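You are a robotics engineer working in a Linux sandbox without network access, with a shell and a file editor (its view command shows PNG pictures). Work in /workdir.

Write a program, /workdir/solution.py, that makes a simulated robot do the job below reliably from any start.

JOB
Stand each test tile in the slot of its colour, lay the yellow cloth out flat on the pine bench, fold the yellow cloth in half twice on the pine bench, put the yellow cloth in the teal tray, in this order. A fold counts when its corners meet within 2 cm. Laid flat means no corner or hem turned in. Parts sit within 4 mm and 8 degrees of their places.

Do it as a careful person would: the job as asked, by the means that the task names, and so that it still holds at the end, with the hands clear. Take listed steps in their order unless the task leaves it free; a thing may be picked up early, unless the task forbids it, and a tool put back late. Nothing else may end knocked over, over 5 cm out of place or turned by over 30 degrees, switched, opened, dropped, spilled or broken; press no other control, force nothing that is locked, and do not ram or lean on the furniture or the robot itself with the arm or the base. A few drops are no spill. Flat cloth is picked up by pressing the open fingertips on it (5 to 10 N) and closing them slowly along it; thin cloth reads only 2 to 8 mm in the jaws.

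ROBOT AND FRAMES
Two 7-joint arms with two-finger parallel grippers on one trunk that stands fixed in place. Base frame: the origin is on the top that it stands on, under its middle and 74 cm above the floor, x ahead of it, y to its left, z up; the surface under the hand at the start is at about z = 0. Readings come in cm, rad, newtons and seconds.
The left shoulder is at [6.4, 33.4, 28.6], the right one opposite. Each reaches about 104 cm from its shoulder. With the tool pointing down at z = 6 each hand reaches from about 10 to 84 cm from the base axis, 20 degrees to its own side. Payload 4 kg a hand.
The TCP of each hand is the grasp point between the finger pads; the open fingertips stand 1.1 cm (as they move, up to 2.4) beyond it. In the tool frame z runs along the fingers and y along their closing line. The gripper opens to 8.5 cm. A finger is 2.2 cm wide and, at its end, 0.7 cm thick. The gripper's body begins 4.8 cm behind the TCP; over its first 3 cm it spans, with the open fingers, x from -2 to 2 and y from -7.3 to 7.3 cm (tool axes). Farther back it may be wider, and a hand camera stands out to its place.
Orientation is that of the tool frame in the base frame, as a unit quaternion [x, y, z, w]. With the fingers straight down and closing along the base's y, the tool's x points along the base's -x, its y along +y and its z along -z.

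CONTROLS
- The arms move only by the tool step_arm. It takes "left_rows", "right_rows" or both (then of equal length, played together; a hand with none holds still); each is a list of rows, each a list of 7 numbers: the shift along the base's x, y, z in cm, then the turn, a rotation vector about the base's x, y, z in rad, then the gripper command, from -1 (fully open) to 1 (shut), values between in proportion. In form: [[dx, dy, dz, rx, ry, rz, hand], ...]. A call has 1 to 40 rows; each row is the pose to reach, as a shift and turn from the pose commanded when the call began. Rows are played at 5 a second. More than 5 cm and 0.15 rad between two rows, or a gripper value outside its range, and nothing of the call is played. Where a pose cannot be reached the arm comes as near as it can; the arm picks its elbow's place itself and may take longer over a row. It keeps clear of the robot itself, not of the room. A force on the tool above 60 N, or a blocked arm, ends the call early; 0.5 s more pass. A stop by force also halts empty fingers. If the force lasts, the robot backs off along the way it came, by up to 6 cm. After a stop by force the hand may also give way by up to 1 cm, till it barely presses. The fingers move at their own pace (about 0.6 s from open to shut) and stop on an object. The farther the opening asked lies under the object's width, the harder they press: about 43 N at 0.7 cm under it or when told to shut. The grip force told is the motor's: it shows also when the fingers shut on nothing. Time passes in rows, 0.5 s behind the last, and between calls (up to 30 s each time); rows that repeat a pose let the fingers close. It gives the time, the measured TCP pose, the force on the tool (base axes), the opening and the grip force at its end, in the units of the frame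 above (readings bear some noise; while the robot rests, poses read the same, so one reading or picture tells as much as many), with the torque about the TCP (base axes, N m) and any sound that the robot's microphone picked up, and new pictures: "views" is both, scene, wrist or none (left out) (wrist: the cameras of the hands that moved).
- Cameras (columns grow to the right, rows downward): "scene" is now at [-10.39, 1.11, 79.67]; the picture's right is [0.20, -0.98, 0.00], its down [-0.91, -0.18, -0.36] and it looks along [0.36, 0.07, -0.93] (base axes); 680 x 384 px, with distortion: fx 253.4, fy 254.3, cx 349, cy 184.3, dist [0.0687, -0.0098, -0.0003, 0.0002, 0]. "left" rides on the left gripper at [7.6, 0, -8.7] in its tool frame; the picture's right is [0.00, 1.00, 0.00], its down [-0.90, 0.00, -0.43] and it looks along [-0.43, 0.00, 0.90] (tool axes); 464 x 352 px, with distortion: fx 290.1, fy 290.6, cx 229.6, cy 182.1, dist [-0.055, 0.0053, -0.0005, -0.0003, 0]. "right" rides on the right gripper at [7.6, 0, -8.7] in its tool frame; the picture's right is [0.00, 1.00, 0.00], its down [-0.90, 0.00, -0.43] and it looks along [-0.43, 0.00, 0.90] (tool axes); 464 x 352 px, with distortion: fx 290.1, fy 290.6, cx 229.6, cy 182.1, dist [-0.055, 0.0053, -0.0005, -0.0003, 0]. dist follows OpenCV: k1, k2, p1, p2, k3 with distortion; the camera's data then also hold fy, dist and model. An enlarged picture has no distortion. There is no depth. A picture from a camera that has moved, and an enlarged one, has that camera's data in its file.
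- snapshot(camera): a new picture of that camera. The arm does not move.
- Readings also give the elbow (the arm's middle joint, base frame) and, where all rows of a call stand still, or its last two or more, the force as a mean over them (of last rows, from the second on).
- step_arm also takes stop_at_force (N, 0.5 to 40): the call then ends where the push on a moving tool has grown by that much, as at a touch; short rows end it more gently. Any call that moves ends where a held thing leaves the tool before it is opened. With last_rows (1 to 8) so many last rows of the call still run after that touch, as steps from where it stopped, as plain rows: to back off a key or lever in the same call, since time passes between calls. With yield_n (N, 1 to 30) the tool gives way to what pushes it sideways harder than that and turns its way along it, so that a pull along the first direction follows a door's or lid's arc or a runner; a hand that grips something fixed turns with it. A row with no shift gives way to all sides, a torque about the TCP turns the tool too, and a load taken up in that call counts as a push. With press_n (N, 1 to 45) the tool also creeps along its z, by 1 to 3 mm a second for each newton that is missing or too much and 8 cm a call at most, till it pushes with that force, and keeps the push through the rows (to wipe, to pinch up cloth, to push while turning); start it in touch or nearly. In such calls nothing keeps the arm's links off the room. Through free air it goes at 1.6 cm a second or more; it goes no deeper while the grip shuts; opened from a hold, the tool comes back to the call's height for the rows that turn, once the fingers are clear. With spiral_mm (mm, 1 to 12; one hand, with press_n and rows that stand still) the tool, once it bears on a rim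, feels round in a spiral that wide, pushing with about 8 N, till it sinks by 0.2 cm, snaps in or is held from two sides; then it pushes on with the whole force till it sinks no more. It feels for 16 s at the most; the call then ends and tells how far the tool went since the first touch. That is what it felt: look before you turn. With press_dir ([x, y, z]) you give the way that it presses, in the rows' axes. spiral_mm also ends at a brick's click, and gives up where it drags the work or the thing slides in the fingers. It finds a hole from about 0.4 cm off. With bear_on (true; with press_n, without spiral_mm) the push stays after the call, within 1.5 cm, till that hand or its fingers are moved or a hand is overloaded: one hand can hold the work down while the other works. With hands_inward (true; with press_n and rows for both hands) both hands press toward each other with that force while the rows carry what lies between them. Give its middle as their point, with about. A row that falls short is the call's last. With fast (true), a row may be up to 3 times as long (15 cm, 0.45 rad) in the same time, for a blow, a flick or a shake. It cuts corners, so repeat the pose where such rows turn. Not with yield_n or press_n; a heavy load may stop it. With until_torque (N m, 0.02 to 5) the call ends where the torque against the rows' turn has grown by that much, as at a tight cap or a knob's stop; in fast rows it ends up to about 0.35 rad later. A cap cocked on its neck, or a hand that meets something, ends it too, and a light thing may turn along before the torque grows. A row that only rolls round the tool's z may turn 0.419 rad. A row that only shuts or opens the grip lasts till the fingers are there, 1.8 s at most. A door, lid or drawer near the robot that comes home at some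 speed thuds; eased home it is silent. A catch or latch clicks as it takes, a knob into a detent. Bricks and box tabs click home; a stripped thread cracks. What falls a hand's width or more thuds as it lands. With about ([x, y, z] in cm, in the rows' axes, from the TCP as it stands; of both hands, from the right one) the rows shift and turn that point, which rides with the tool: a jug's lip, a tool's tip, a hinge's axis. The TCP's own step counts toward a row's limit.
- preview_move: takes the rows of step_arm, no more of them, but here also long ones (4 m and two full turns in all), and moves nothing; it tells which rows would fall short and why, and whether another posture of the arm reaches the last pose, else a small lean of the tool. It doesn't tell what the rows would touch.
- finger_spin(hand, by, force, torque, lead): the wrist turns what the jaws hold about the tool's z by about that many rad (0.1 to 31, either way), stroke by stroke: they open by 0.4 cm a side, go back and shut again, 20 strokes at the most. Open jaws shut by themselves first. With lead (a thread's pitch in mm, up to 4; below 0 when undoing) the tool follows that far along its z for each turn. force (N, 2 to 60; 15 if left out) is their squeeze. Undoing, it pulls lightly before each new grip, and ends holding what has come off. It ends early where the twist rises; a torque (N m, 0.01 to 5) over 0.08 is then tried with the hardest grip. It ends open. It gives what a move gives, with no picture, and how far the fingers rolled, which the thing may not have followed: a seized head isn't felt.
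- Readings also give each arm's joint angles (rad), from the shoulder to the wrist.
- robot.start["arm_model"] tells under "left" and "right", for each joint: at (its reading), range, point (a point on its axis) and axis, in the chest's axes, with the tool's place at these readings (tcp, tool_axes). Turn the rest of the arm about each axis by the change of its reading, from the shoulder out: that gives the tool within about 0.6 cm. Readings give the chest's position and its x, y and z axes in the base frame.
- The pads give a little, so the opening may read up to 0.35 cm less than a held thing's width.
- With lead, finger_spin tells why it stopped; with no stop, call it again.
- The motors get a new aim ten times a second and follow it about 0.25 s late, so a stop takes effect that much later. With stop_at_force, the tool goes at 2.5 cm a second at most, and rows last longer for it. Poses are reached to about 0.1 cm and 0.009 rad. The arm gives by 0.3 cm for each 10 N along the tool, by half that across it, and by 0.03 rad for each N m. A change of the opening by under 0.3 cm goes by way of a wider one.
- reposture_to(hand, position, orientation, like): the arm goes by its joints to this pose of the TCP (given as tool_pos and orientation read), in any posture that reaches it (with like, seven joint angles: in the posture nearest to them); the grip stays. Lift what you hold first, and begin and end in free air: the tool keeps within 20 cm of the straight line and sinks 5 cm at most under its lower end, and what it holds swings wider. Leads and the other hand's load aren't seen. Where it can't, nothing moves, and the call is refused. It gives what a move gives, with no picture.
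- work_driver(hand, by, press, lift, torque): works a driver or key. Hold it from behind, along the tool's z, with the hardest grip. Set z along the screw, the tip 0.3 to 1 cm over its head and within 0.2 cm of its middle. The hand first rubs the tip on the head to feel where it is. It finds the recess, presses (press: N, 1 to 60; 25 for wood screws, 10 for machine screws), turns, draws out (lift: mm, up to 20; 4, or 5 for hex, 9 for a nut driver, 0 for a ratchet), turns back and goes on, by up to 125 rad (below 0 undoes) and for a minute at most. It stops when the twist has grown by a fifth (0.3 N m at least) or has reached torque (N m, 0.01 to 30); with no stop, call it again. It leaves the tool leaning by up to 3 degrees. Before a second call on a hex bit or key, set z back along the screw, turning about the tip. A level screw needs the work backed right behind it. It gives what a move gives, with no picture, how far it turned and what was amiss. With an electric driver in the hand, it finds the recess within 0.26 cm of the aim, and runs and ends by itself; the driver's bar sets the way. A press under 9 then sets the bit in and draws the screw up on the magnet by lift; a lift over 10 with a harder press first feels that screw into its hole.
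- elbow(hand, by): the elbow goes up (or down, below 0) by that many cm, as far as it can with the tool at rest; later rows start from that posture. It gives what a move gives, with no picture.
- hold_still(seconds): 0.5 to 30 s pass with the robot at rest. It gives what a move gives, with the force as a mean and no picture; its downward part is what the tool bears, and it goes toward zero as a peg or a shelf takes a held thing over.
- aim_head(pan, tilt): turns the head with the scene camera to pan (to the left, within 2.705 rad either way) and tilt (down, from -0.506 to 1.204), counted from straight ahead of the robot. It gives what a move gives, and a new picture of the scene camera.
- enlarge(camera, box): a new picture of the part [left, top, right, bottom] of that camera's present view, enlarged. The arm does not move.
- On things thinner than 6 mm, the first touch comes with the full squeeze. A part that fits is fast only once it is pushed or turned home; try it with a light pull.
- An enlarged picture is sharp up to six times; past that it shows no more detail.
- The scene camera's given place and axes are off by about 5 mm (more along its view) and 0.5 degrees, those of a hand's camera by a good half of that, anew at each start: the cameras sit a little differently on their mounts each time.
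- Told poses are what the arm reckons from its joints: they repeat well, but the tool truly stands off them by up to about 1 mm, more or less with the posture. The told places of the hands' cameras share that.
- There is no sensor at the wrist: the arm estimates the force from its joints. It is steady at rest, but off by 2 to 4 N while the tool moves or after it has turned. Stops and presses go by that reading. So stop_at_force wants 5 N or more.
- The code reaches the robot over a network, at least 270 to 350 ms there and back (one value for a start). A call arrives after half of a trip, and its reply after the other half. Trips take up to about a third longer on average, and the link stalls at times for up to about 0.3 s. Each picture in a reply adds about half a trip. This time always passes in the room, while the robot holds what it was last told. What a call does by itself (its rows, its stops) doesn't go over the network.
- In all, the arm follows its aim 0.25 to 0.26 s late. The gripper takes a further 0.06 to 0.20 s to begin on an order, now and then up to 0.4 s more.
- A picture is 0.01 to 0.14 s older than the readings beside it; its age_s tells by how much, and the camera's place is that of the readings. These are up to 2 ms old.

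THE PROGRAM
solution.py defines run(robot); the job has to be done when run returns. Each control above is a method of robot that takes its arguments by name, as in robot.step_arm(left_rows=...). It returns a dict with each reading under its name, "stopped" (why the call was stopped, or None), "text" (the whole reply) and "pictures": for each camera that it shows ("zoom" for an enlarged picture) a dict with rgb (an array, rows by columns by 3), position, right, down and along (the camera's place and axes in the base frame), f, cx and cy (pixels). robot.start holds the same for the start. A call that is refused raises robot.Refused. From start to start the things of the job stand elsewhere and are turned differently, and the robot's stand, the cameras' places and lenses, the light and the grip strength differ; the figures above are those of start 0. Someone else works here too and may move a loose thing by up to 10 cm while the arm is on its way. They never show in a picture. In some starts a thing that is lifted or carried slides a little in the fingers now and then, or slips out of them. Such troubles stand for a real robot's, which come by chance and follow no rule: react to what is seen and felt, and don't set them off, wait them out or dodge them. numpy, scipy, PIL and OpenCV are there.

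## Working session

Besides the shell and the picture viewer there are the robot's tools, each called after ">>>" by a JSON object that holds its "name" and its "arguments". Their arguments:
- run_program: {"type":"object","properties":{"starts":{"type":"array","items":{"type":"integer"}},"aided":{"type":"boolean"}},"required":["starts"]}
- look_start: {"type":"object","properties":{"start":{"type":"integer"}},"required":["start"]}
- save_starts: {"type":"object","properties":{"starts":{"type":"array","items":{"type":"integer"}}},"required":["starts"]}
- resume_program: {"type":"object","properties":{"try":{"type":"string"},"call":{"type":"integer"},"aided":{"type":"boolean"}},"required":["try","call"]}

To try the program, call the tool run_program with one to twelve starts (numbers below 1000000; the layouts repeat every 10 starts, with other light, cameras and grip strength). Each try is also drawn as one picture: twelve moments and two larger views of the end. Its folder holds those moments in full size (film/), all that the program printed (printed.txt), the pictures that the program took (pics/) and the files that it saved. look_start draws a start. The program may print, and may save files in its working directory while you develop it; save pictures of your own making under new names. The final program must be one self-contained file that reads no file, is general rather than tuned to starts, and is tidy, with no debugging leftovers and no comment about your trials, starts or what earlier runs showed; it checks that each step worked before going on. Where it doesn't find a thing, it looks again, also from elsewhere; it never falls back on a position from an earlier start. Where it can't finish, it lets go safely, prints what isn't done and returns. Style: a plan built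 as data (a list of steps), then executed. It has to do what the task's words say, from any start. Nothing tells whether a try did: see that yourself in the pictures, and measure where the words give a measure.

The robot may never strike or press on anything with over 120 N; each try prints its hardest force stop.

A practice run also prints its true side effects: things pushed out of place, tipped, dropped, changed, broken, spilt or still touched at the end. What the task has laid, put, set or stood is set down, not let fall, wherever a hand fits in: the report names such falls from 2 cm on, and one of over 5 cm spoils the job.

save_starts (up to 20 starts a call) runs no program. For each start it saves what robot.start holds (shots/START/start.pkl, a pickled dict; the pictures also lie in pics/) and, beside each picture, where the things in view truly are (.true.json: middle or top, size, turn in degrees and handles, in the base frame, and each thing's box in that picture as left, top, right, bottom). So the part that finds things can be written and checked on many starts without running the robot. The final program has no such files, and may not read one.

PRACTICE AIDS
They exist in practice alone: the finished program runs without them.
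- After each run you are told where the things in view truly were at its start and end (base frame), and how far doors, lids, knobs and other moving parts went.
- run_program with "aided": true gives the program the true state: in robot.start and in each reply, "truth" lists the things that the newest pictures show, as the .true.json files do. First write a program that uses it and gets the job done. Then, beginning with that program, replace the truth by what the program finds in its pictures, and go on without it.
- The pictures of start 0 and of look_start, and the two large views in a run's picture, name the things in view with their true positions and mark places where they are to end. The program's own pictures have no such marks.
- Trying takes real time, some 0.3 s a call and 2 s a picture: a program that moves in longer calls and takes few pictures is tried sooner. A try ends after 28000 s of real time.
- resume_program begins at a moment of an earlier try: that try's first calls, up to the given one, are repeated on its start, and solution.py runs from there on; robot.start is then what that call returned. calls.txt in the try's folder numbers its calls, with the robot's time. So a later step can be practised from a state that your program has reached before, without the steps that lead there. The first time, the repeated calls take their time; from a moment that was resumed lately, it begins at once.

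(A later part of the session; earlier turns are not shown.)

>>> {"name": "run_program", "arguments": {"starts": [72,73,74,75,76,77,78,79,80,81,82,83], "aided": true}}

```text
start 72: the program ran to its end; ended at 961 s after 306 calls; force stops 0; side effects: none; picture: runs/045_start72/film.png
truly, at the start (base frame, cm): curing rest middle [41.4, -61.9, 2.3], turned 82.0 degrees; green test tile middle [36.8, -74.4, 3.9], turned 82.0 degrees; red test tile middle [47.8, -76.0, 3.9], turned 82.0 degrees; cream test tile middle [31.2, -73.6, 3.9], turned 82.0 degrees; blue test tile middle [42.3, -75.2, 3.9], turned 82.0 degrees; yellow cloth middle [23.9, -14.1, 1.7], its own corners [[25.1, -12.3, 1.4], [36.3, -14.5, 0.9], [19.9, -20.1, 0.1], [12.4, -9.5, 0.1]], 28% lying open; pine bench top [17.0, -24.2, 0.0], turned -90.0 degrees; linen tray top [45.5, -18.0, 0.4], turned 90.0 degrees; curing leaflet middle [10.6, -63.7, 13.3], turned 100.0 degrees; teal tray middle [45.5, -18.0, 1.3], turned 90.0 degrees; blue work shorts middle [40.1, 16.9, 3.4], its own corners (two of the hem, then the upper outer ends) [[44.7, 15.9, 0.1], [43.8, 28.8, 0.1], [33.4, 28.7, 0.6], [30.8, 13.9, 0.2]], the middle of its top edge [38.1, 24.5, 0.1], 18% lying open; curing board middle [40.5, -67.9, 0.5], turned 82.0 degrees
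truly, at the end (base frame, cm): curing rest middle [41.4, -61.9, 2.3], turned 82.0 degrees; green test tile middle [48.3, -62.9, 5.1], turned 82.0 degrees; red test tile middle [43.6, -62.3, 5.1], turned 82.0 degrees; cream test tile middle [39.2, -61.7, 5.1], turned 82.0 degrees; blue test tile middle [34.6, -61.0, 5.1], turned 82.0 degrees; yellow cloth middle [31.9, -15.4, 0.5], its own corners [[20.5, -2.4, 1.4], [21.4, -23.2, 0.1], [39.4, -28.4, 0.1], [46.2, -4.6, 0.1]], 81% lying open; pine bench top [17.0, -24.2, 0.0], turned -90.0 degrees; blue work shorts middle [40.4, 17.0, 3.3], its own corners (two of the hem, then the upper outer ends) [[44.7, 15.9, 0.1], [43.8, 28.9, 0.1], [33.4, 28.7, 0.6], [30.8, 13.9, 0.2]], the middle of its top edge [38.1, 24.5, 0.1], 18% lying open; teal tray middle [45.4, -42.7, 1.3], turned 89.0 degrees; curing leaflet middle [10.6, -63.7, 13.3], turned 100.0 degrees
Could not fold the cloth in half again: the cloth does not lie square.
Could not fold the cloth in half again: the cloth does not lie square.
Could not lay the cloth out flat: time cap.
Not done: lay the cloth out flat; fold the cloth in half; fold the cloth in half again; slide the tray back; put the cloth in the tray.

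start 73: the program ran to its end; ended at 959 s after 305 calls; force stops 0; side effects: none; picture: runs/045_start73/film.png
truly, at the start (base frame, cm): curing rest middle [42.1, -60.9, 2.3], turned 88.0 degrees; green test tile middle [38.8, -73.8, 3.9], turned 88.0 degrees; red test tile middle [50.0, -74.2, 3.9], turned 88.0 degrees; cream test tile middle [33.2, -73.6, 3.9], turned 88.0 degrees; blue test tile middle [44.4, -74.0, 3.9], turned 88.0 degrees; yellow cloth middle [23.9, -14.1, 1.7], its own corners [[25.1, -12.3, 1.4], [36.3, -14.5, 0.9], [19.9, -20.1, 0.1], [12.4, -9.5, 0.1]], 28% lying open; pine bench top [17.0, -24.2, 0.0], turned -90.0 degrees; linen tray top [47.2, -14.5, 0.4], turned 89.0 degrees; curing leaflet middle [8.7, -62.9, 13.3], turned 109.0 degrees; teal tray middle [47.2, -14.5, 1.3], turned 89.0 degrees; blue work shorts middle [40.1, 16.9, 3.4], its own corners (two of the hem, then the upper outer ends) [[44.7, 15.9, 0.1], [43.8, 28.8, 0.1], [33.4, 28.7, 0.6], [30.8, 13.9, 0.2]], the middle of its top edge [38.1, 24.5, 0.1], 18% lying open; curing board middle [41.9, -66.9, 0.5], turned 88.0 degrees
truly, at the end (base frame, cm): curing rest middle [42.2, -60.9, 2.3], turned 88.0 degrees; green test tile middle [49.1, -61.1, 5.1], turned 88.0 degrees; red test tile middle [44.5, -60.9, 5.1], turned 88.0 degrees; cream test tile middle [39.9, -60.9, 5.1], turned 88.0 degrees; blue test tile middle [35.3, -60.7, 5.1], turned 88.0 degrees; yellow cloth middle [46.3, -9.9, 0.7], its own corners [[37.3, -2.4, 0.4], [47.8, -21.9, 0.5], [34.0, -17.1, 0.3], [46.1, 4.1, 2.2]], 47% lying open; pine bench top [17.0, -24.2, 0.0], turned -90.0 degrees; linen tray top [47.4, -42.2, 0.4], turned 90.0 degrees; blue work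 shorts middle [40.4, 17.1, 3.3], its own corners (two of the hem, then the upper outer ends) [[44.7, 15.9, 0.1], [43.8, 28.9, 0.1], [33.4, 28.7, 0.6], [30.8, 13.9, 0.2]], the middle of its top edge [38.1, 24.5, 0.1], 18% lying open; teal tray middle [47.4, -42.2, 1.3], turned 90.0 degrees; curing board middle [41.9, -66.9, 0.5], turned 88.0 degrees
Could not fold the cloth in half again: the fingers do not get hold of the cloth.
Could not lay the cloth out flat: time cap.
Not done: lay the cloth out flat; fold the cloth in half; fold the cloth in half again; slide the tray back; put the cloth in the tray.

start 74: the program ran to its end; ended at 787 s after 257 calls; force stops 0; side effects: none; picture: runs/045_start74/film.png
truly, at the start (base frame, cm): curing rest middle [37.9, -75.7, 2.3], turned 92.0 degrees; green test tile middle [35.6, -88.8, 3.9], turned 92.0 degrees; red test tile middle [46.8, -88.4, 3.9], turned 92.0 degrees; cream test tile middle [30.0, -89.1, 3.9], turned 92.0 degrees; blue test tile middle [41.2, -88.6, 3.9], turned 92.0 degrees; yellow cloth middle [23.9, -29.1, 1.7], its own corners [[25.1, -27.3, 1.4], [36.3, -29.6, 1.0], [19.9, -35.1, 0.1], [12.4, -24.5, 0.1]], 28% lying open; pine bench top [17.0, -39.2, 0.0], turned -90.0 degrees; linen tray top [45.7, -32.9, 0.4], turned 88.0 degrees; curing leaflet middle [5.8, -74.9, 13.3], turned 104.0 degrees; blue work shorts middle [40.1, 1.9, 3.4], its own corners (two of the hem, then the upper outer ends) [[44.7, 0.9, 0.1], [43.8, 13.8, 0.1], [33.4, 13.7, 0.6], [30.8, -1.1, 0.2]], the middle of its top edge [38.1, 9.5, 0.1], 18% lying open; curing board middle [38.2, -81.7, 0.5], turned 92.0 degrees; teal tray middle [45.7, -32.9, 1.3], turned 88.0 degrees
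truly, at the end (base frame, cm): curing rest middle [38.0, -75.8, 2.3], turned 92.0 degrees; yellow cloth middle [47.1, -33.1, 0.7], its own corners [[41.0, -39.4, 0.8], [40.7, -39.6, 0.5], [40.9, -39.7, 0.5], [41.5, -39.7, 0.5]], 26% lying open; pine bench top [17.0, -39.2, 0.0], turned -90.0 degrees; linen tray top [48.1, -32.8, 0.4], turned 90.0 degrees; blue work shorts middle [40.4, 2.1, 3.3], its own corners (two of the hem, then the upper outer ends) [[44.7, 0.9, 0.1], [43.8, 13.9, 0.1], [33.4, 13.7, 0.6], [30.8, -1.1, 0.2]], the middle of its top edge [38.1, 9.5, 0.1], 18% lying open; folded blue shorts middle [33.9, 44.5, 2.4], turned 91.0 degrees; folded blue shorts middle [34.7, 44.8, 0.8], turned 89.0 degrees; teal tray middle [48.1, -32.8, 1.3], turned 90.0 degrees
The job is done.

start 75: the program ran to its end; ended at 934 s after 304 calls; force stops 0; side effects: none; picture: runs/045_start75/film.png
truly, at the start (base frame, cm): curing rest middle [42.7, -63.4, 2.3], turned 60.0 degrees; green test tile middle [33.7, -73.3, 3.9], turned 60.0 degrees; red test tile middle [43.4, -78.9, 3.9], turned 60.0 degrees; cream test tile middle [28.9, -70.4, 3.9], turned 60.0 degrees; blue test tile middle [38.5, -76.1, 3.9], turned 60.0 degrees; yellow cloth middle [23.9, -14.1, 1.7], its own corners [[25.1, -12.3, 1.4], [36.3, -14.5, 0.9], [19.9, -20.1, 0.1], [12.4, -9.5, 0.1]], 28% lying open; pine bench top [17.0, -24.2, 0.0], turned -90.0 degrees; linen tray top [45.5, -18.0, 0.4], turned 90.0 degrees; curing leaflet middle [9.7, -67.9, 13.3], turned 94.0 degrees; teal tray middle [45.5, -18.0, 1.3], turned 90.0 degrees; blue work shorts middle [40.1, 16.9, 3.4], its own corners (two of the hem, then the upper outer ends) [[44.7, 15.9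, 0.1], [43.8, 28.8, 0.1], [33.4, 28.7, 0.6], [30.8, 13.9, 0.2]], the middle of its top edge [38.1, 24.5, 0.1], 18% lying open
truly, at the end (base frame, cm): curing rest middle [42.7, -63.5, 2.3], turned 60.0 degrees; blue test tile middle [36.8, -60.0, 5.1], turned 60.0 degrees; yellow cloth middle [46.7, -18.2, 0.7], its own corners [[40.8, -25.0, 0.5], [40.4, -24.4, 1.4], [40.6, -24.8, 1.0], [40.4, -24.9, 0.6]], 27% lying open; pine bench top [17.0, -24.2, 0.0], turned -90.0 degrees; linen tray top [47.8, -18.0, 0.4], turned 90.0 degrees; blue work shorts middle [40.7, 17.2, 3.2], its own corners (two of the hem, then the upper outer ends) [[44.7, 15.9, 0.1], [43.7, 29.2, 0.1], [33.3, 28.7, 0.6], [30.8, 13.9, 0.2]], the middle of its top edge [38.1, 24.6, 0.1], 18% lying open; teal tray middle [47.8, -18.0, 1.3], turned 90.0 degrees; folded blue shorts middle [33.9, 59.5, 2.4], turned 91.0 degrees; folded blue shorts middle [34.7, 59.8, 0.8], turned 89.0 degrees
Could not fold the cloth in half again: the cloth does not lie square.
The job is done.

start 76: the program ran to its end; ended at 339 s after 118 calls; force stops 0; side effects: none; picture: runs/045_start76/film.png
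truly, at the start (base frame, cm): curing rest middle [41.9, -60.8, 2.3], turned 88.0 degrees; green test tile middle [38.6, -73.7, 3.9], turned 88.0 degrees; red test tile middle [49.8, -74.1, 3.9], turned 88.0 degrees; cream test tile middle [33.0, -73.5, 3.9], turned 88.0 degrees; blue test tile middle [44.2, -73.9, 3.9], turned 88.0 degrees; yellow cloth middle [23.9, -14.1, 1.7], its own corners [[25.1, -12.3, 1.4], [36.4, -14.5, 0.9], [19.9, -20.1, 0.1], [12.4, -9.5, 0.1]], 28% lying open; pine bench top [17.0, -24.2, 0.0], turned -90.0 degrees; linen tray top [45.5, -18.0, 0.4], turned 90.0 degrees; curing leaflet middle [13.5, -63.6, 13.3], turned 87.0 degrees; curing board middle [41.7, -66.8, 0.5], turned 88.0 degrees; blue work shorts middle [40.1, 16.9, 3.4], its own corners (two of the hem, then the upper outer ends) [[44.7, 15.9, 0.1], [43.8, 28.8, 0.1], [33.4, 28.7, 0.6], [30.8, 13.9, 0.2]], the middle of its top edge [38.1, 24.5, 0.1], 18% lying open; teal tray middle [45.5, -18.0, 1.3], turned 90.0 degrees
truly, at the end (base frame, cm): curing rest middle [42.2, -60.8, 2.3], turned 87.0 degrees; green test tile middle [49.2, -61.1, 5.1], turned 87.0 degrees; red test tile middle [44.8, -60.9, 5.2], turned 87.0 degrees; cream test tile middle [41.5, -61.0, 5.8], turned 89.0 degrees; blue test tile middle [44.2, -73.9, 3.9], turned 88.0 degrees; yellow cloth middle [23.9, -14.1, 1.7], its own corners [[25.1, -12.3, 1.4], [36.4, -14.5, 0.9], [19.9, -20.1, 0.1], [12.4, -9.5, 0.1]], 28% lying open; pine bench top [17.0, -24.2, 0.0], turned -90.0 degrees; linen tray top [45.5, -18.0, 0.4], turned 90.0 degrees; curing board middle [41.7, -66.8, 0.5], turned 88.0 degrees; blue work shorts middle [40.1, 16.9, 3.4], its own corners (two of the hem, then the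 upper outer ends) [[44.7, 15.9, 0.1], [43.8, 28.8, 0.1], [33.4, 28.7, 0.6], [30.8, 13.9, 0.2]], the middle of its top edge [38.1, 24.5, 0.1], 18% lying open; folded blue shorts middle [33.9, 59.5, 2.4], turned 91.0 degrees; folded blue shorts middle [34.7, 59.8, 0.8], turned 89.0 degrees; curing leaflet middle [13.5, -63.6, 13.3], turned 87.0 degrees
Could not stand the cream tile in its slot: the cream tile does not go into its slot.
Not done: stand the cream tile in its slot; stand the blue tile in its slot; free the cloth from the tray; slide the tray aside; lay the cloth out flat; fold the cloth in half; fold the cloth in half again; slide the tray back; put the cloth in the tray.

start 77: the program ran to its end; ended at 972 s after 332 calls; force stops 1, the hardest at 60 N; side effects: none; picture: runs/045_start77/film.png
truly, at the start (base frame, cm): curing rest middle [39.8, -63.8, 2.3], turned 96.0 degrees; green test tile middle [38.4, -77.0, 3.9], turned 96.0 degrees; red test tile middle [49.5, -75.8, 3.9], turned 96.0 degrees; cream test tile middle [32.8, -77.6, 3.9], turned 96.0 degrees; blue test tile middle [43.9, -76.4, 3.9], turned 96.0 degrees; yellow cloth middle [23.9, -14.1, 1.7], its own corners [[25.1, -12.3, 1.4], [36.3, -14.5, 0.9], [19.9, -20.1, 0.1], [12.4, -9.5, 0.1]], 28% lying open; pine bench top [17.0, -24.2, 0.0], turned -90.0 degrees; linen tray top [46.8, -17.4, 0.4], turned 92.0 degrees; curing leaflet middle [7.5, -63.2, 13.3], turned 80.0 degrees; teal tray middle [46.8, -17.4, 1.3], turned 92.0 degrees; curing board middle [40.4, -69.7, 0.5], turned 96.0 degrees; blue work shorts middle [40.1, 16.9, 3.4], its own corners (two of the hem, then the upper outer ends) [[44.7, 15.9, 0.1], [43.8, 28.8, 0.1], [33.4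, 28.7, 0.6], [30.8, 13.9, 0.2]], the middle of its top edge [38.1, 24.5, 0.1], 18% lying open
truly, at the end (base frame, cm): curing rest middle [39.8, -63.8, 2.3], turned 96.0 degrees; cream test tile middle [37.6, -64.1, 5.1], turned 96.0 degrees; blue test tile middle [33.0, -64.5, 5.1], turned 96.0 degrees; yellow cloth middle [40.2, -11.4, 0.4], its own corners [[25.0, -6.6, 0.1], [45.1, -24.7, 0.1], [48.6, -24.6, 0.1], [26.4, -8.2, 0.1]], 52% lying open; pine bench top [17.0, -24.2, 0.0], turned -90.0 degrees; linen tray top [46.9, -43.3, 0.4], turned 90.0 degrees; blue work shorts middle [40.3, 17.0, 3.3], its own corners (two of the hem, then the upper outer ends) [[44.7, 15.9, 0.1], [43.8, 28.9, 0.1], [33.4, 28.7, 0.6], [30.8, 13.9, 0.2]], the middle of its top edge [38.1, 24.5, 0.1], 18% lying open; teal tray middle [46.9, -43.3, 1.3], turned 90.0 degrees
Could not fold the cloth in half: time cap.
Not done: fold the cloth in half; fold the cloth in half again; slide the tray back; put the cloth in the tray.

start 78: the program ran to its end; ended at 964 s after 309 calls; force stops 0; side effects: none; picture: runs/045_start78/film.png
truly, at the start (base frame, cm): curing rest middle [38.5, -77.0, 2.3], turned 88.0 degrees; green test tile middle [35.3, -90.0, 3.9], turned 88.0 degrees; red test tile middle [46.5, -90.3, 3.9], turned 88.0 degrees; cream test tile middle [29.7, -89.8, 3.9], turned 88.0 degrees; blue test tile middle [40.9, -90.1, 3.9], turned 88.0 degrees; yellow cloth middle [23.9, -29.1, 1.7], its own corners [[25.1, -27.3, 1.4], [36.5, -29.5, 0.9], [19.9, -35.1, 0.1], [12.4, -24.5, 0.1]], 28% lying open; pine bench top [17.0, -39.2, 0.0], turned -90.0 degrees; linen tray top [45.9, -34.2, 0.4], turned 93.0 degrees; curing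 leaflet middle [3.4, -68.5, 13.3], turned 105.0 degrees; blue work shorts middle [40.1, 1.9, 3.4], its own corners (two of the hem, then the upper outer ends) [[44.7, 0.9, 0.1], [43.8, 13.8, 0.1], [33.4, 13.7, 0.6], [30.8, -1.1, 0.2]], the middle of its top edge [38.1, 9.5, 0.1], 18% lying open; curing board middle [38.3, -83.0, 0.5], turned 88.0 degrees
truly, at the end (base frame, cm): curing rest middle [38.5, -77.0, 2.3], turned 89.0 degrees; yellow cloth middle [29.1, -33.8, 0.4], its own corners [[22.9, -40.2, 0.2], [22.2, -38.6, 0.7], [21.9, -38.4, 0.7], [21.8, -39.9, 0.5]], 27% lying open; pine bench top [17.0, -39.2, 0.0], turned -90.0 degrees; linen tray top [48.9, -58.4, 0.4], turned 90.0 degrees; teal tray middle [48.9, -58.4, 1.3], turned 90.0 degrees; blue work shorts middle [40.4, 2.0, 3.3], its own corners (two of the hem, then the upper outer ends) [[44.7, 0.9, 0.1], [43.8, 13.9, 0.1], [33.4, 13.7, 0.6], [30.8, -1.1, 0.2]], the middle of its top edge [38.1, 9.5, 0.1], 18% lying open; curing board middle [38.3, -83.0, 0.5], turned 88.0 degrees; curing leaflet middle [3.4, -68.5, 13.3], turned 105.0 degrees
Could not put the cloth in the tray: the cloth does not lie square.
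Could not fold the cloth in half again: time cap.
Not done: fold the cloth in half again; slide the tray back; put the cloth in the tray.

start 79: the program ran to its end; ended at 970 s after 300 calls; force stops 0; side effects: none; picture: runs/045_start79/film.png
truly, at the start (base frame, cm): curing rest middle [38.6, -63.2, 2.3], turned 84.0 degrees; green test tile middle [34.4, -75.8, 3.9], turned 84.0 degrees; red test tile middle [45.5, -77.1, 3.9], turned 84.0 degrees; cream test tile middle [28.8, -75.2, 3.9], turned 84.0 degrees; blue test tile middle [39.9, -76.4, 3.9], turned 84.0 degrees; yellow cloth middle [23.9, -14.1, 1.7], its own corners [[25.1, -12.3, 1.4], [36.3, -14.5, 0.9], [19.9, -20.1, 0.1], [12.4, -9.5, 0.1]], 28% lying open; pine bench top [17.0, -24.2, 0.0], turned -90.0 degrees; linen tray top [46.8, -18.6, 0.4], turned 92.0 degrees; curing leaflet middle [1.6, -63.5, 13.3], turned 71.0 degrees; teal tray middle [46.8, -18.6, 1.3], turned 92.0 degrees; blue work shorts middle [40.1, 16.9, 3.4], its own corners (two of the hem, then the upper outer ends) [[44.7, 15.9, 0.1], [43.8, 28.8, 0.1], [33.4, 28.7, 0.6], [30.8, 13.9, 0.2]], the middle of its top edge [38.1, 24.5, 0.1], 18% lying open; curing board middle [37.9, -69.2, 0.5], turned 84.0 degrees
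truly, at the end (base frame, cm): curing rest middle [38.6, -63.2, 2.3], turned 84.0 degrees; green test tile middle [45.5, -63.9, 5.1], turned 83.0 degrees; red test tile middle [40.9, -63.3, 5.1], turned 84.0 degrees; cream test tile middle [36.3, -63.0, 5.1], turned 83.0 degrees; blue test tile middle [31.8, -62.4, 5.1], turned 83.0 degrees; yellow cloth middle [28.0, -19.3, 0.2], its own corners [[14.6, -5.4, 0.1], [41.9, -6.2, 0.2], [41.3, -33.2, 0.2], [16.3, -30.2, 0.1]], 98% lying open; pine bench top [17.0, -24.2, 0.0], turned -90.0 degrees; linen tray top [46.8, -43.5, 0.4], turned 90.0 degrees; curing board middle [37.9, -69.2, 0.5], turned 84.0 degrees; teal tray middle [46.8, -43.5, 1.3], turned 90.0 degrees; curing leaflet middle [1.6, -63.5, 13.3], turned 71.0 degrees
Could not fold the cloth in half again: the cloth does not lie square.
Could not lay the cloth out flat: time cap.
Not done: lay the cloth out flat; fold the cloth in half; fold the cloth in half again; slide the tray back; put the cloth in the tray.

start 80: the program ran to its end; ended at 539 s after 181 calls; force stops 0; side effects: none; picture: runs/045_start80/film.png
truly, at the start (base frame, cm): curing rest middle [38.8, -63.7, 2.3], turned 99.0 degrees; green test tile middle [38.0, -77.0, 3.9], turned 99.0 degrees; red test tile middle [49.1, -75.3, 3.9], turned 99.0 degrees; cream test tile middle [32.5, -77.9, 3.9], turned 99.0 degrees; blue test tile middle [43.6, -76.2, 3.9], turned 99.0 degrees; yellow cloth middle [23.9, -14.1, 1.7], its own corners [[25.1, -12.3, 1.4], [36.3, -14.5, 0.9], [19.9, -20.1, 0.1], [12.4, -9.5, 0.1]], 28% lying open; pine bench top [17.0, -24.2, 0.0], turned -90.0 degrees; linen tray top [46.9, -17.4, 0.4], turned 89.0 degrees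; curing leaflet middle [3.8, -61.2, 13.3], turned 95.0 degrees; teal tray middle [46.9, -17.4, 1.3], turned 89.0 degrees; blue work shorts middle [40.1, 16.9, 3.4], its own corners (two of the hem, then the upper outer ends) [[44.7, 15.9, 0.1], [43.8, 28.8, 0.1], [33.4, 28.7, 0.6], [30.8, 13.9, 0.2]], the middle of its top edge [38.1, 24.5, 0.1], 18% lying open; curing board middle [39.7, -69.7, 0.5], turned 99.0 degrees
truly, at the end (base frame, cm): curing rest middle [38.8, -63.7, 2.3], turned 99.0 degrees; yellow cloth middle [46.6, -17.6, 0.7], its own corners [[40.1, -24.2, 0.8], [40.1, -24.2, 0.6], [40.9, -24.1, 0.5], [40.3, -23.9, 1.0]], 26% lying open; pine bench top [17.0, -24.2, 0.0], turned -90.0 degrees; linen tray top [47.9, -17.1, 0.4], turned 90.0 degrees; blue work shorts middle [40.3, 17.0, 3.3], its own corners (two of the hem, then the upper outer ends) [[44.7, 15.9, 0.1], [43.8, 28.9, 0.1], [33.4, 28.7, 0.6], [30.8, 13.9, 0.2]], the middle of its top edge [38.1, 24.5, 0.1], 18% lying open; folded blue shorts middle [33.9, 59.5, 2.4], turned 91.0 degrees; teal tray middle [47.9, -17.1, 1.3], turned 90.0 degrees; folded blue shorts middle [34.7, 59.8, 0.8], turned 89.0 degrees
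The job is done.

start 81: the program ran to its end; ended at 728 s after 233 calls; force stops 0; side effects: none; picture: runs/045_start81/film.png
truly, at the start (base frame, cm): curing rest middle [37.5, -77.3, 2.3], turned 85.0 degrees; green test tile middle [33.5, -90.0, 3.9], turned 85.0 degrees; red test tile middle [44.6, -91.0, 3.9], turned 85.0 degrees; cream test tile middle [27.9, -89.4, 3.9], turned 85.0 degrees; blue test tile middle [39.1, -90.5, 3.9], turned 85.0 degrees; yellow cloth middle [23.9, -29.1, 1.7], its own corners [[25.1, -27.3, 1.4], [36.3, -29.5, 0.9], [19.9, -35.1, 0.1], [12.4, -24.5, 0.1]], 28% lying open; pine bench top [17.0, -39.2, 0.0], turned -90.0 degrees; linen tray top [46.8, -30.9, 0.4], turned 93.0 degrees; curing leaflet middle [9.1, -81.9, 13.3], turned 91.0 degrees; blue work shorts middle [40.1, 1.9, 3.4], its own corners (two of the hem, then the upper outer ends) [[44.7, 0.9, 0.1], [43.8, 13.8, 0.1], [33.4, 13.7, 0.6], [30.8, -1.1, 0.2]], the middle of its top edge [38.1, 9.5, 0.1], 18% lying open; curing board middle [36.9, -83.3, 0.5], turned 85.0 degrees; teal tray middle [46.8, -30.9, 1.3], turned 93.0 degrees
truly, at the end (base frame, cm): yellow cloth middle [46.4, -30.7, 0.7], its own corners [[39.8, -37.3, 0.5], [39.8, -36.8, 1.4], [39.9, -37.1, 1.8], [40.3, -37.1, 0.5]], 26% lying open; pine bench top [17.0, -39.2, 0.0], turned -90.0 degrees; linen tray top [47.8, -30.5, 0.4], turned 90.0 degrees; blue work shorts middle [40.3, 2.0, 3.3], its own corners (two of the hem, then the upper outer ends) [[44.7, 0.9, 0.1], [43.8, 13.9, 0.1], [33.4, 13.7, 0.6], [30.8, -1.1, 0.2]], the middle of its top edge [38.1, 9.5, 0.1], 18% lying open; folded blue shorts middle [33.9, 44.5, 2.4], turned 91.0 degrees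; folded blue shorts middle [34.7, 44.8, 0.8], turned 89.0 degrees; teal tray middle [47.8, -30.5, 1.3], turned 90.0 degrees
The job is done.

start 82: the program ran to its end; ended at 317 s after 111 calls; force stops 0; side effects: polish cloth is still touched; picture: runs/045_start82/film.png
truly, at the start (base frame, cm): curing rest middle [41.4, -61.9, 2.3], turned 82.0 degrees; green test tile middle [36.8, -74.4, 3.9], turned 82.0 degrees; red test tile middle [47.8, -76.0, 3.9], turned 82.0 degrees; cream test tile middle [31.2, -73.6, 3.9], turned 82.0 degrees; blue test tile middle [42.3, -75.2, 3.9], turned 82.0 degrees; yellow cloth middle [23.9, -14.1, 1.7], its own corners [[25.1, -12.3, 1.4], [36.3, -14.5, 0.9], [19.9, -20.1, 0.1], [12.4, -9.5, 0.1]], 28% lying open; pine bench top [17.0, -24.2, 0.0], turned -90.0 degrees; linen tray top [45.5, -18.0, 0.4], turned 90.0 degrees; curing leaflet middle [10.6, -63.7, 13.3], turned 100.0 degrees; teal tray middle [45.5, -18.0, 1.3], turned 90.0 degrees; blue work shorts middle [40.1, 16.9, 3.4], its own corners (two of the hem, then the upper outer ends) [[44.7, 15.9, 0.1], [43.8, 28.8, 0.1], [33.4, 28.7, 0.6], [30.8, 13.9, 0.2]], the middle of its top edge [38.1, 24.5, 0.1], 18% lying open; curing board middle [40.5, -67.9, 0.5], turned 82.0 degrees
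truly, at the end (base frame, cm): curing rest middle [41.4, -61.9, 2.3], turned 82.0 degrees; green test tile middle [48.2, -63.0, 5.1], turned 82.0 degrees; red test tile middle [43.6, -62.3, 5.1], turned 82.0 degrees; cream test tile middle [39.1, -61.6, 5.1], turned 82.0 degrees; blue test tile middle [34.5, -60.9, 5.1], turned 82.0 degrees; yellow cloth middle [25.1, -70.1, 32.3], its own corners [[28.5, -70.7, 24.3], [28.9, -68.6, 44.6], [28.0, -74.8, 26.7], [25.4, -69.1, 15.4]], 14% lying open; pine bench top [17.0, -24.2, 0.0], turned -90.0 degrees; linen tray top [45.9, -42.6, 0.4], turned 89.0 degrees; blue work shorts middle [40.1, 16.9, 3.4], its own corners (two of the hem, then the upper outer ends) [[44.7, 15.9, 0.1], [43.8, 28.8, 0.1], [33.4, 28.7, 0.6], [30.8, 13.9, 0.2]], the middle of its top edge [38.1, 24.5, 0.1], 18% lying open
Could not lay the cloth out flat: the cloth is not to be seen.
Not done: lay the cloth out flat; fold the cloth in half; fold the cloth in half again; slide the tray back; put the cloth in the tray.

start 83: the program ran to its end; ended at 966 s after 321 calls; force stops 0; side effects: none; picture: runs/045_start83/film.png
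truly, at the start (base frame, cm): curing rest middle [42.1, -60.9, 2.3], turned 88.0 degrees; green test tile middle [38.8, -73.8, 3.9], turned 88.0 degrees; red test tile middle [50.0, -74.2, 3.9], turned 88.0 degrees; cream test tile middle [33.2, -73.6, 3.9], turned 88.0 degrees; blue test tile middle [44.4, -74.0, 3.9], turned 88.0 degrees; yellow cloth middle [23.9, -14.1, 1.7], its own corners [[25.1, -12.3, 1.4], [36.3, -14.5, 0.9], [19.9, -20.1, 0.1], [12.4, -9.5, 0.1]], 28% lying open; pine bench top [17.0, -24.2, 0.0], turned -90.0 degrees; linen tray top [47.2, -14.5, 0.4], turned 89.0 degrees; curing leaflet middle [8.7, -62.9, 13.3], turned 109.0 degrees; teal tray middle [47.2, -14.5, 1.3], turned 89.0 degrees; blue work shorts middle [40.1, 16.9, 3.4], its own corners (two of the hem, then the upper outer ends) [[44.7, 15.9, 0.1], [43.8, 28.8, 0.1], [33.4, 28.7, 0.6], [30.8, 13.9, 0.2]], the middle of its top edge [38.1, 24.5, 0.1], 18% lying open; curing board middle [41.9, -66.9, 0.5], turned 88.0 degrees
truly, at the end (base frame, cm): curing rest middle [42.1, -60.9, 2.3], turned 88.0 degrees; green test tile middle [49.1, -61.2, 5.1], turned 88.0 degrees; red test tile middle [44.4, -61.0, 5.1], turned 88.0 degrees; cream test tile middle [39.9, -60.9, 5.1], turned 88.0 degrees; blue test tile middle [35.2, -60.6, 5.1], turned 88.0 degrees; yellow cloth middle [30.6, -14.7, 0.2], its own corners [[46.3, -3.7, 0.1], [40.8, -30.4, 0.1], [21.3, -27.0, 0.1], [20.0, -1.1, 1.7]], 89% lying open; pine bench top [17.0, -24.2, 0.0], turned -90.0 degrees; linen tray top [47.2, -42.1, 0.4], turned 90.0 degrees; blue work shorts middle [40.4, 17.0, 3.3], its own corners (two of the hem, then the upper outer ends) [[44.7, 15.9, 0.1], [43.8, 28.9, 0.1], [33.4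, 28.7, 0.6], [30.8, 13.9, 0.2]], the middle of its top edge [38.1, 24.5, 0.1], 18% lying open; curing leaflet middle [8.7, -62.9, 13.3], turned 109.0 degrees; teal tray middle [47.2, -42.1, 1.3], turned 90.0 degrees; curing board middle [41.9, -66.9, 0.5], turned 88.0 degrees
Could not fold the cloth in half again: the cloth does not lie square.
Could not fold the cloth in half again: the cloth does not lie square.
Could not lay the cloth out flat: time cap.
Not done: lay the cloth out flat; fold the cloth in half; fold the cloth in half again; slide the tray back; put the cloth in the tray.
```

```bash
cd /workdir; for k in $(seq 72 83); do echo "--- $k"; grep ^RES runs/045_start$k/log.txt | cut -c1-230; done
```

```text
--- 72
RES flat 14 456.6 open 0.97 sides [26.8, 26.8, 26.3, 26.9] diag 37.8 37.7 z [0.1, 1.3, 0.1, 1.0]
RES fold1 498.3 top-bottom R,L [[-0.1, 0.7], [0.5, -0.3]] open 0.51 sides [27.2, 0.8, 26.2, 1.1] d
RES fold2 FAILED Askew('the cloth does not lie square')
RES fold2 566.4 spread 2.4 BO BI TI TO [[0.8, -0.9, 0.1], [-0.4, -0.2, 0.8], [-0.8, 0.3, 0.7], [0.3, 0.9, 1.6]]
RES flat 24 691.0 open 0.96 sides [26.6, 26.9, 27.1, 26.7] diag 38.1 37.8 z [1.6, 0.1, 0.1, 0.1]
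RES fold1 738.4 top-bottom R,L [[-0.3, 0.9], [0.2, 0.9]] open 0.52 sides [27.0, 0.9, 27.1, 0.9] d
RES fold2 FAILED Askew('the cloth does not lie square')
RES fold2 876.9 spread 3.5 BO BI TI TO [[1.8, -0.8, 0.9], [-1.3, 0.7, 0.4], [-1.2, 0.9, 1.5], [0.6, -0.8, 1.2]]
RES flat FAILED Trouble('time cap')
RES flat 33 955.8 open 0.81 sides [20.9, 18.7, 24.8, 25.8] diag 32.2 31.0 z [1.4, 0.1, 0.1, 0.1]
--- 73
RES flat 14 487.1 open 0.99 sides [27.1, 27.3, 27.1, 27.2] diag 39.0 37.8 z [0.2, 1.2, 0.1, 0.3]
RES fold1 528.7 top-bottom R,L [[-0.0, 0.5], [-0.0, 0.8]] open 0.52 sides [27.1, 0.8, 27.4, 0.6] d
RES fold2 FAILED Askew('the fingers do not get hold of the cloth')
RES fold2 819.8 spread 27.1 BO BI TI TO [[9.8, -8.1, 0.7], [10.7, -8.7, 0.4], [-10.3, 8.4, 0.1], [-10.2, 8.4, 0.2]]
RES flat FAILED Trouble('time cap')
RES flat 27 954.3 open 0.47 sides [22.1, 14.6, 24.5, 11.1] diag 15.1 26.1 z [0.4, 0.5, 0.3, 2.2]
--- 74
RES flat 21 637.2 open 0.97 sides [27.1, 27.1, 27.4, 25.5] diag 38.3 37.5 z [0.1, 1.1, 0.1, 0.2]
RES fold1 675.9 top-bottom R,L [[0.1, 1.0], [0.3, -0.3]] open 0.52 sides [0.4, 27.4, 1.0, 26.1] d
RES fold2 722.3 spread 1.3 BO BI TI TO [[0.7, -0.1, 0.1], [-0.3, -0.1, 0.1], [-0.6, 0.1, 0.1], [0.1, 0.1, 0.4]]
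RES stow 782.4 spread 0.8 BO BI TI TO [[0.5, -0.1, 0.5], [-0.1, -0.1, 0.5], [-0.3, 0.0, 0.5], [-0.0, 0.2, 0.8]] corners off tray middle [-7.1 -6.8]
--- 75
RES flat 10 380.7 open 0.97 sides [27.2, 27.3, 26.4, 27.2] diag 38.5 38.0 z [0.1, 0.7, 0.1, 0.1]
RES fold1 421.6 top-bottom R,L [[-0.4, 0.3], [-0.3, 0.3]] open 0.51 sides [27.1, 0.4, 27.1, 0.5] d
RES fold2 FAILED Askew('the cloth does not lie square')
RES fold2 551.7 spread 2.2 BO BI TI TO [[0.4, -0.5, 0.1], [0.1, -1.1, 0.1], [-0.3, 0.9, 1.0], [-0.0, 0.7, 0.9]]
RES flat 27 797.1 open 0.97 sides [27.4, 27.0, 26.7, 27.2] diag 38.2 38.4 z [0.5, 0.6, 0.1, 0.1]
RES fold1 835.0 top-bottom R,L [[-0.2, -0.1], [-0.3, 0.2]] open 0.51 sides [27.3, 0.4, 26.9, 0.6] d
RES fold2 877.0 spread 1.2 BO BI TI TO [[0.6, -0.1, 0.1], [-0.2, -0.0, 0.1], [-0.1, -0.0, 0.6], [-0.1, 0.2, 1.0]]
RES stow 928.6 spread 1.2 BO BI TI TO [[0.2, -0.2, 0.5], [-0.1, -0.1, 0.6], [0.1, -0.0, 1.0], [-0.1, 0.4, 1.4]] corners off tray middle [-7.2 -6.8]
--- 76
RES stand the cream tile in its slot FAILED Trouble('the cream tile does not go into its slot')
--- 77
RES flat 34 935.5 open 0.98 sides [27.1, 27.0, 26.9, 27.4] diag 39.0 37.6 z [0.1, 0.1, 0.5, 1.1]
RES fold1 FAILED Trouble('time cap')
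RES fold1 967.4 top-bottom R,L [[-2.3, 2.6], [0.3, 2.1]] open 0.52 sides [27.0, 3.5, 27.6, 2.1] d
--- 78
RES flat 7 280.0 open 1.00 sides [27.8, 27.6, 26.5, 27.4] diag 38.3 39.0 z [0.1, 0.1, 0.3, 0.1]
RES fold1 318.1 top-bottom R,L [[-0.0, 0.4], [-0.0, -0.3]] open 0.52 sides [27.7, 0.5, 27.1, 0.3] d
RES fold2 397.5 spread 2.2 BO BI TI TO [[1.1, -0.8, 0.2], [-0.9, 0.3, 0.1], [-0.8, 0.1, 0.5], [0.6, 0.2, 0.6]]
RES stow FAILED Askew('the cloth does not lie square')
RES stow 449.1 spread 2.2 BO BI TI TO [[0.9, -0.7, 0.6], [-0.9, 0.6, 0.5], [-0.8, 0.4, 0.6], [0.9, -0.1, 0.8]] corners off tray middle [-8.2 -5.8]
RES flat 31 836.5 open 0.97 sides [26.8, 27.1, 26.1, 27.2] diag 37.8 38.0 z [0.1, 0.1, 0.1, 0.4]
RES fold1 870.3 top-bottom R,L [[0.0, 0.1], [0.1, 0.1]] open 0.51 sides [26.6, 0.1, 26.7, 0.4] d
RES fold2 FAILED Trouble('time cap')
RES fold2 959.0 spread 2.1 BO BI TI TO [[0.7, -0.9, 0.2], [-0.4, -0.6, 0.5], [-0.3, 0.9, 0.7], [0.0, 0.7, 0.7]]
--- 79
RES flat 10 325.2 open 0.98 sides [27.0, 26.7, 26.5, 27.3] diag 37.9 38.1 z [0.1, 0.1, 0.6, 0.1]
RES fold1 365.4 top-bottom R,L [[0.5, -0.4], [-0.4, -0.2]] open 0.51 sides [0.6, 27.3, 0.6, 27.1] d
RES fold2 FAILED Askew('the cloth does not lie square')
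RES fold2 483.8 spread 3.0 BO BI TI TO [[0.2, 0.1, 0.1], [0.1, -0.2, 0.2], [-1.2, 1.1, 0.5], [0.8, -1.0, 0.6]]
RES flat FAILED Trouble('time cap')
RES flat 35 965.2 open 0.98 sides [27.3, 27.0, 25.2, 24.9] diag 38.5 35.1 z [0.1, 0.2, 0.2, 0.1]
--- 80
RES flat 11 334.3 open 0.96 sides [27.0, 27.4, 26.9, 27.2] diag 37.6 39.2 z [0.1, 0.1, 0.1, 0.3]
RES fold1 375.6 top-bottom R,L [[0.1, 1.1], [0.2, 0.6]] open 0.52 sides [27.3, 1.1, 26.7, 0.7] d
RES fold2 482.5 spread 1.7 BO BI TI TO [[1.1, -0.1, 0.1], [-0.4, 0.1, 0.1], [-0.6, 0.1, 0.2], [-0.2, 0.1, 0.7]]
RES stow 534.0 spread 0.9 BO BI TI TO [[0.6, 0.0, 0.5], [-0.2, -0.1, 0.6], [-0.2, -0.1, 0.8], [-0.0, 0.2, 1.0]] corners off tray middle [-7.6 -7. ]
--- 81
RES flat 15 460.6 open 0.97 sides [26.5, 27.4, 27.2, 27.6] diag 39.1 37.7 z [0.1, 0.1, 0.2, 0.1]
RES fold1 505.5 top-bottom R,L [[-0.1, 0.6], [-0.1, 0.6]] open 0.52 sides [27.2, 0.7, 27.2, 0.6] d
RES fold2 671.2 spread 2.0 BO BI TI TO [[0.5, -0.2, 0.1], [-0.2, -0.3, 0.1], [-0.0, 0.5, 1.5], [-0.2, 0.1, 1.9]]
RES stow 722.9 spread 1.4 BO BI TI TO [[0.3, -0.0, 0.5], [-0.2, -0.2, 0.5], [-0.2, 0.3, 1.4], [-0.1, -0.0, 1.8]] corners off tray middle [-7.8 -6.6]
--- 82
RES flat FAILED Trouble('the cloth is not to be seen')
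RES flat 5 311.3 open 0.13 sides [20.4, 18.4, 11.9, 10.2] diag 2.6 29.6 z [24.6, 44.7, 26.8, 15.5]
--- 83
RES flat 14 532.1 open 0.97 sides [27.4, 27.5, 26.6, 26.9] diag 38.5 38.2 z [0.5, 0.1, 0.1, 0.1]
RES fold1 576.1 top-bottom R,L [[-0.7, -0.2], [0.2, -0.1]] open 0.51 sides [0.2, 27.3, 0.8, 27.1] d
RES fold2 FAILED Askew('the cloth does not lie square')
RES fold2 617.1 spread 24.9 BO BI TI TO [[8.9, -8.4, 0.7], [9.4, -8.0, 0.7], [-9.3, 7.8, 0.1], [-9.1, 8.5, 0.1]]
RES flat 22 700.7 open 0.99 sides [27.4, 27.4, 26.8, 26.9] diag 38.5 38.2 z [0.1, 0.1, 0.3, 1.2]
RES fold1 740.7 top-bottom R,L [[0.1, -0.4], [-2.7, 1.2]] open 0.51 sides [3.0, 25.3, 1.3, 26.9] d
RES fold2 FAILED Askew('the cloth does not lie square')
RES fold2 771.1 spread 25.8 BO BI TI TO [[10.0, -8.0, 1.3], [10.1, -8.0, 0.1], [-8.7, 9.6, 0.1], [-11.3, 6.5, 0.1]]
RES flat FAILED Trouble('time cap')
RES flat 35 961.1 open 0.89 sides [27.3, 19.8, 26.0, 26.5] diag 34.2 36.0 z [0.1, 0.1, 0.1, 1.7]
```

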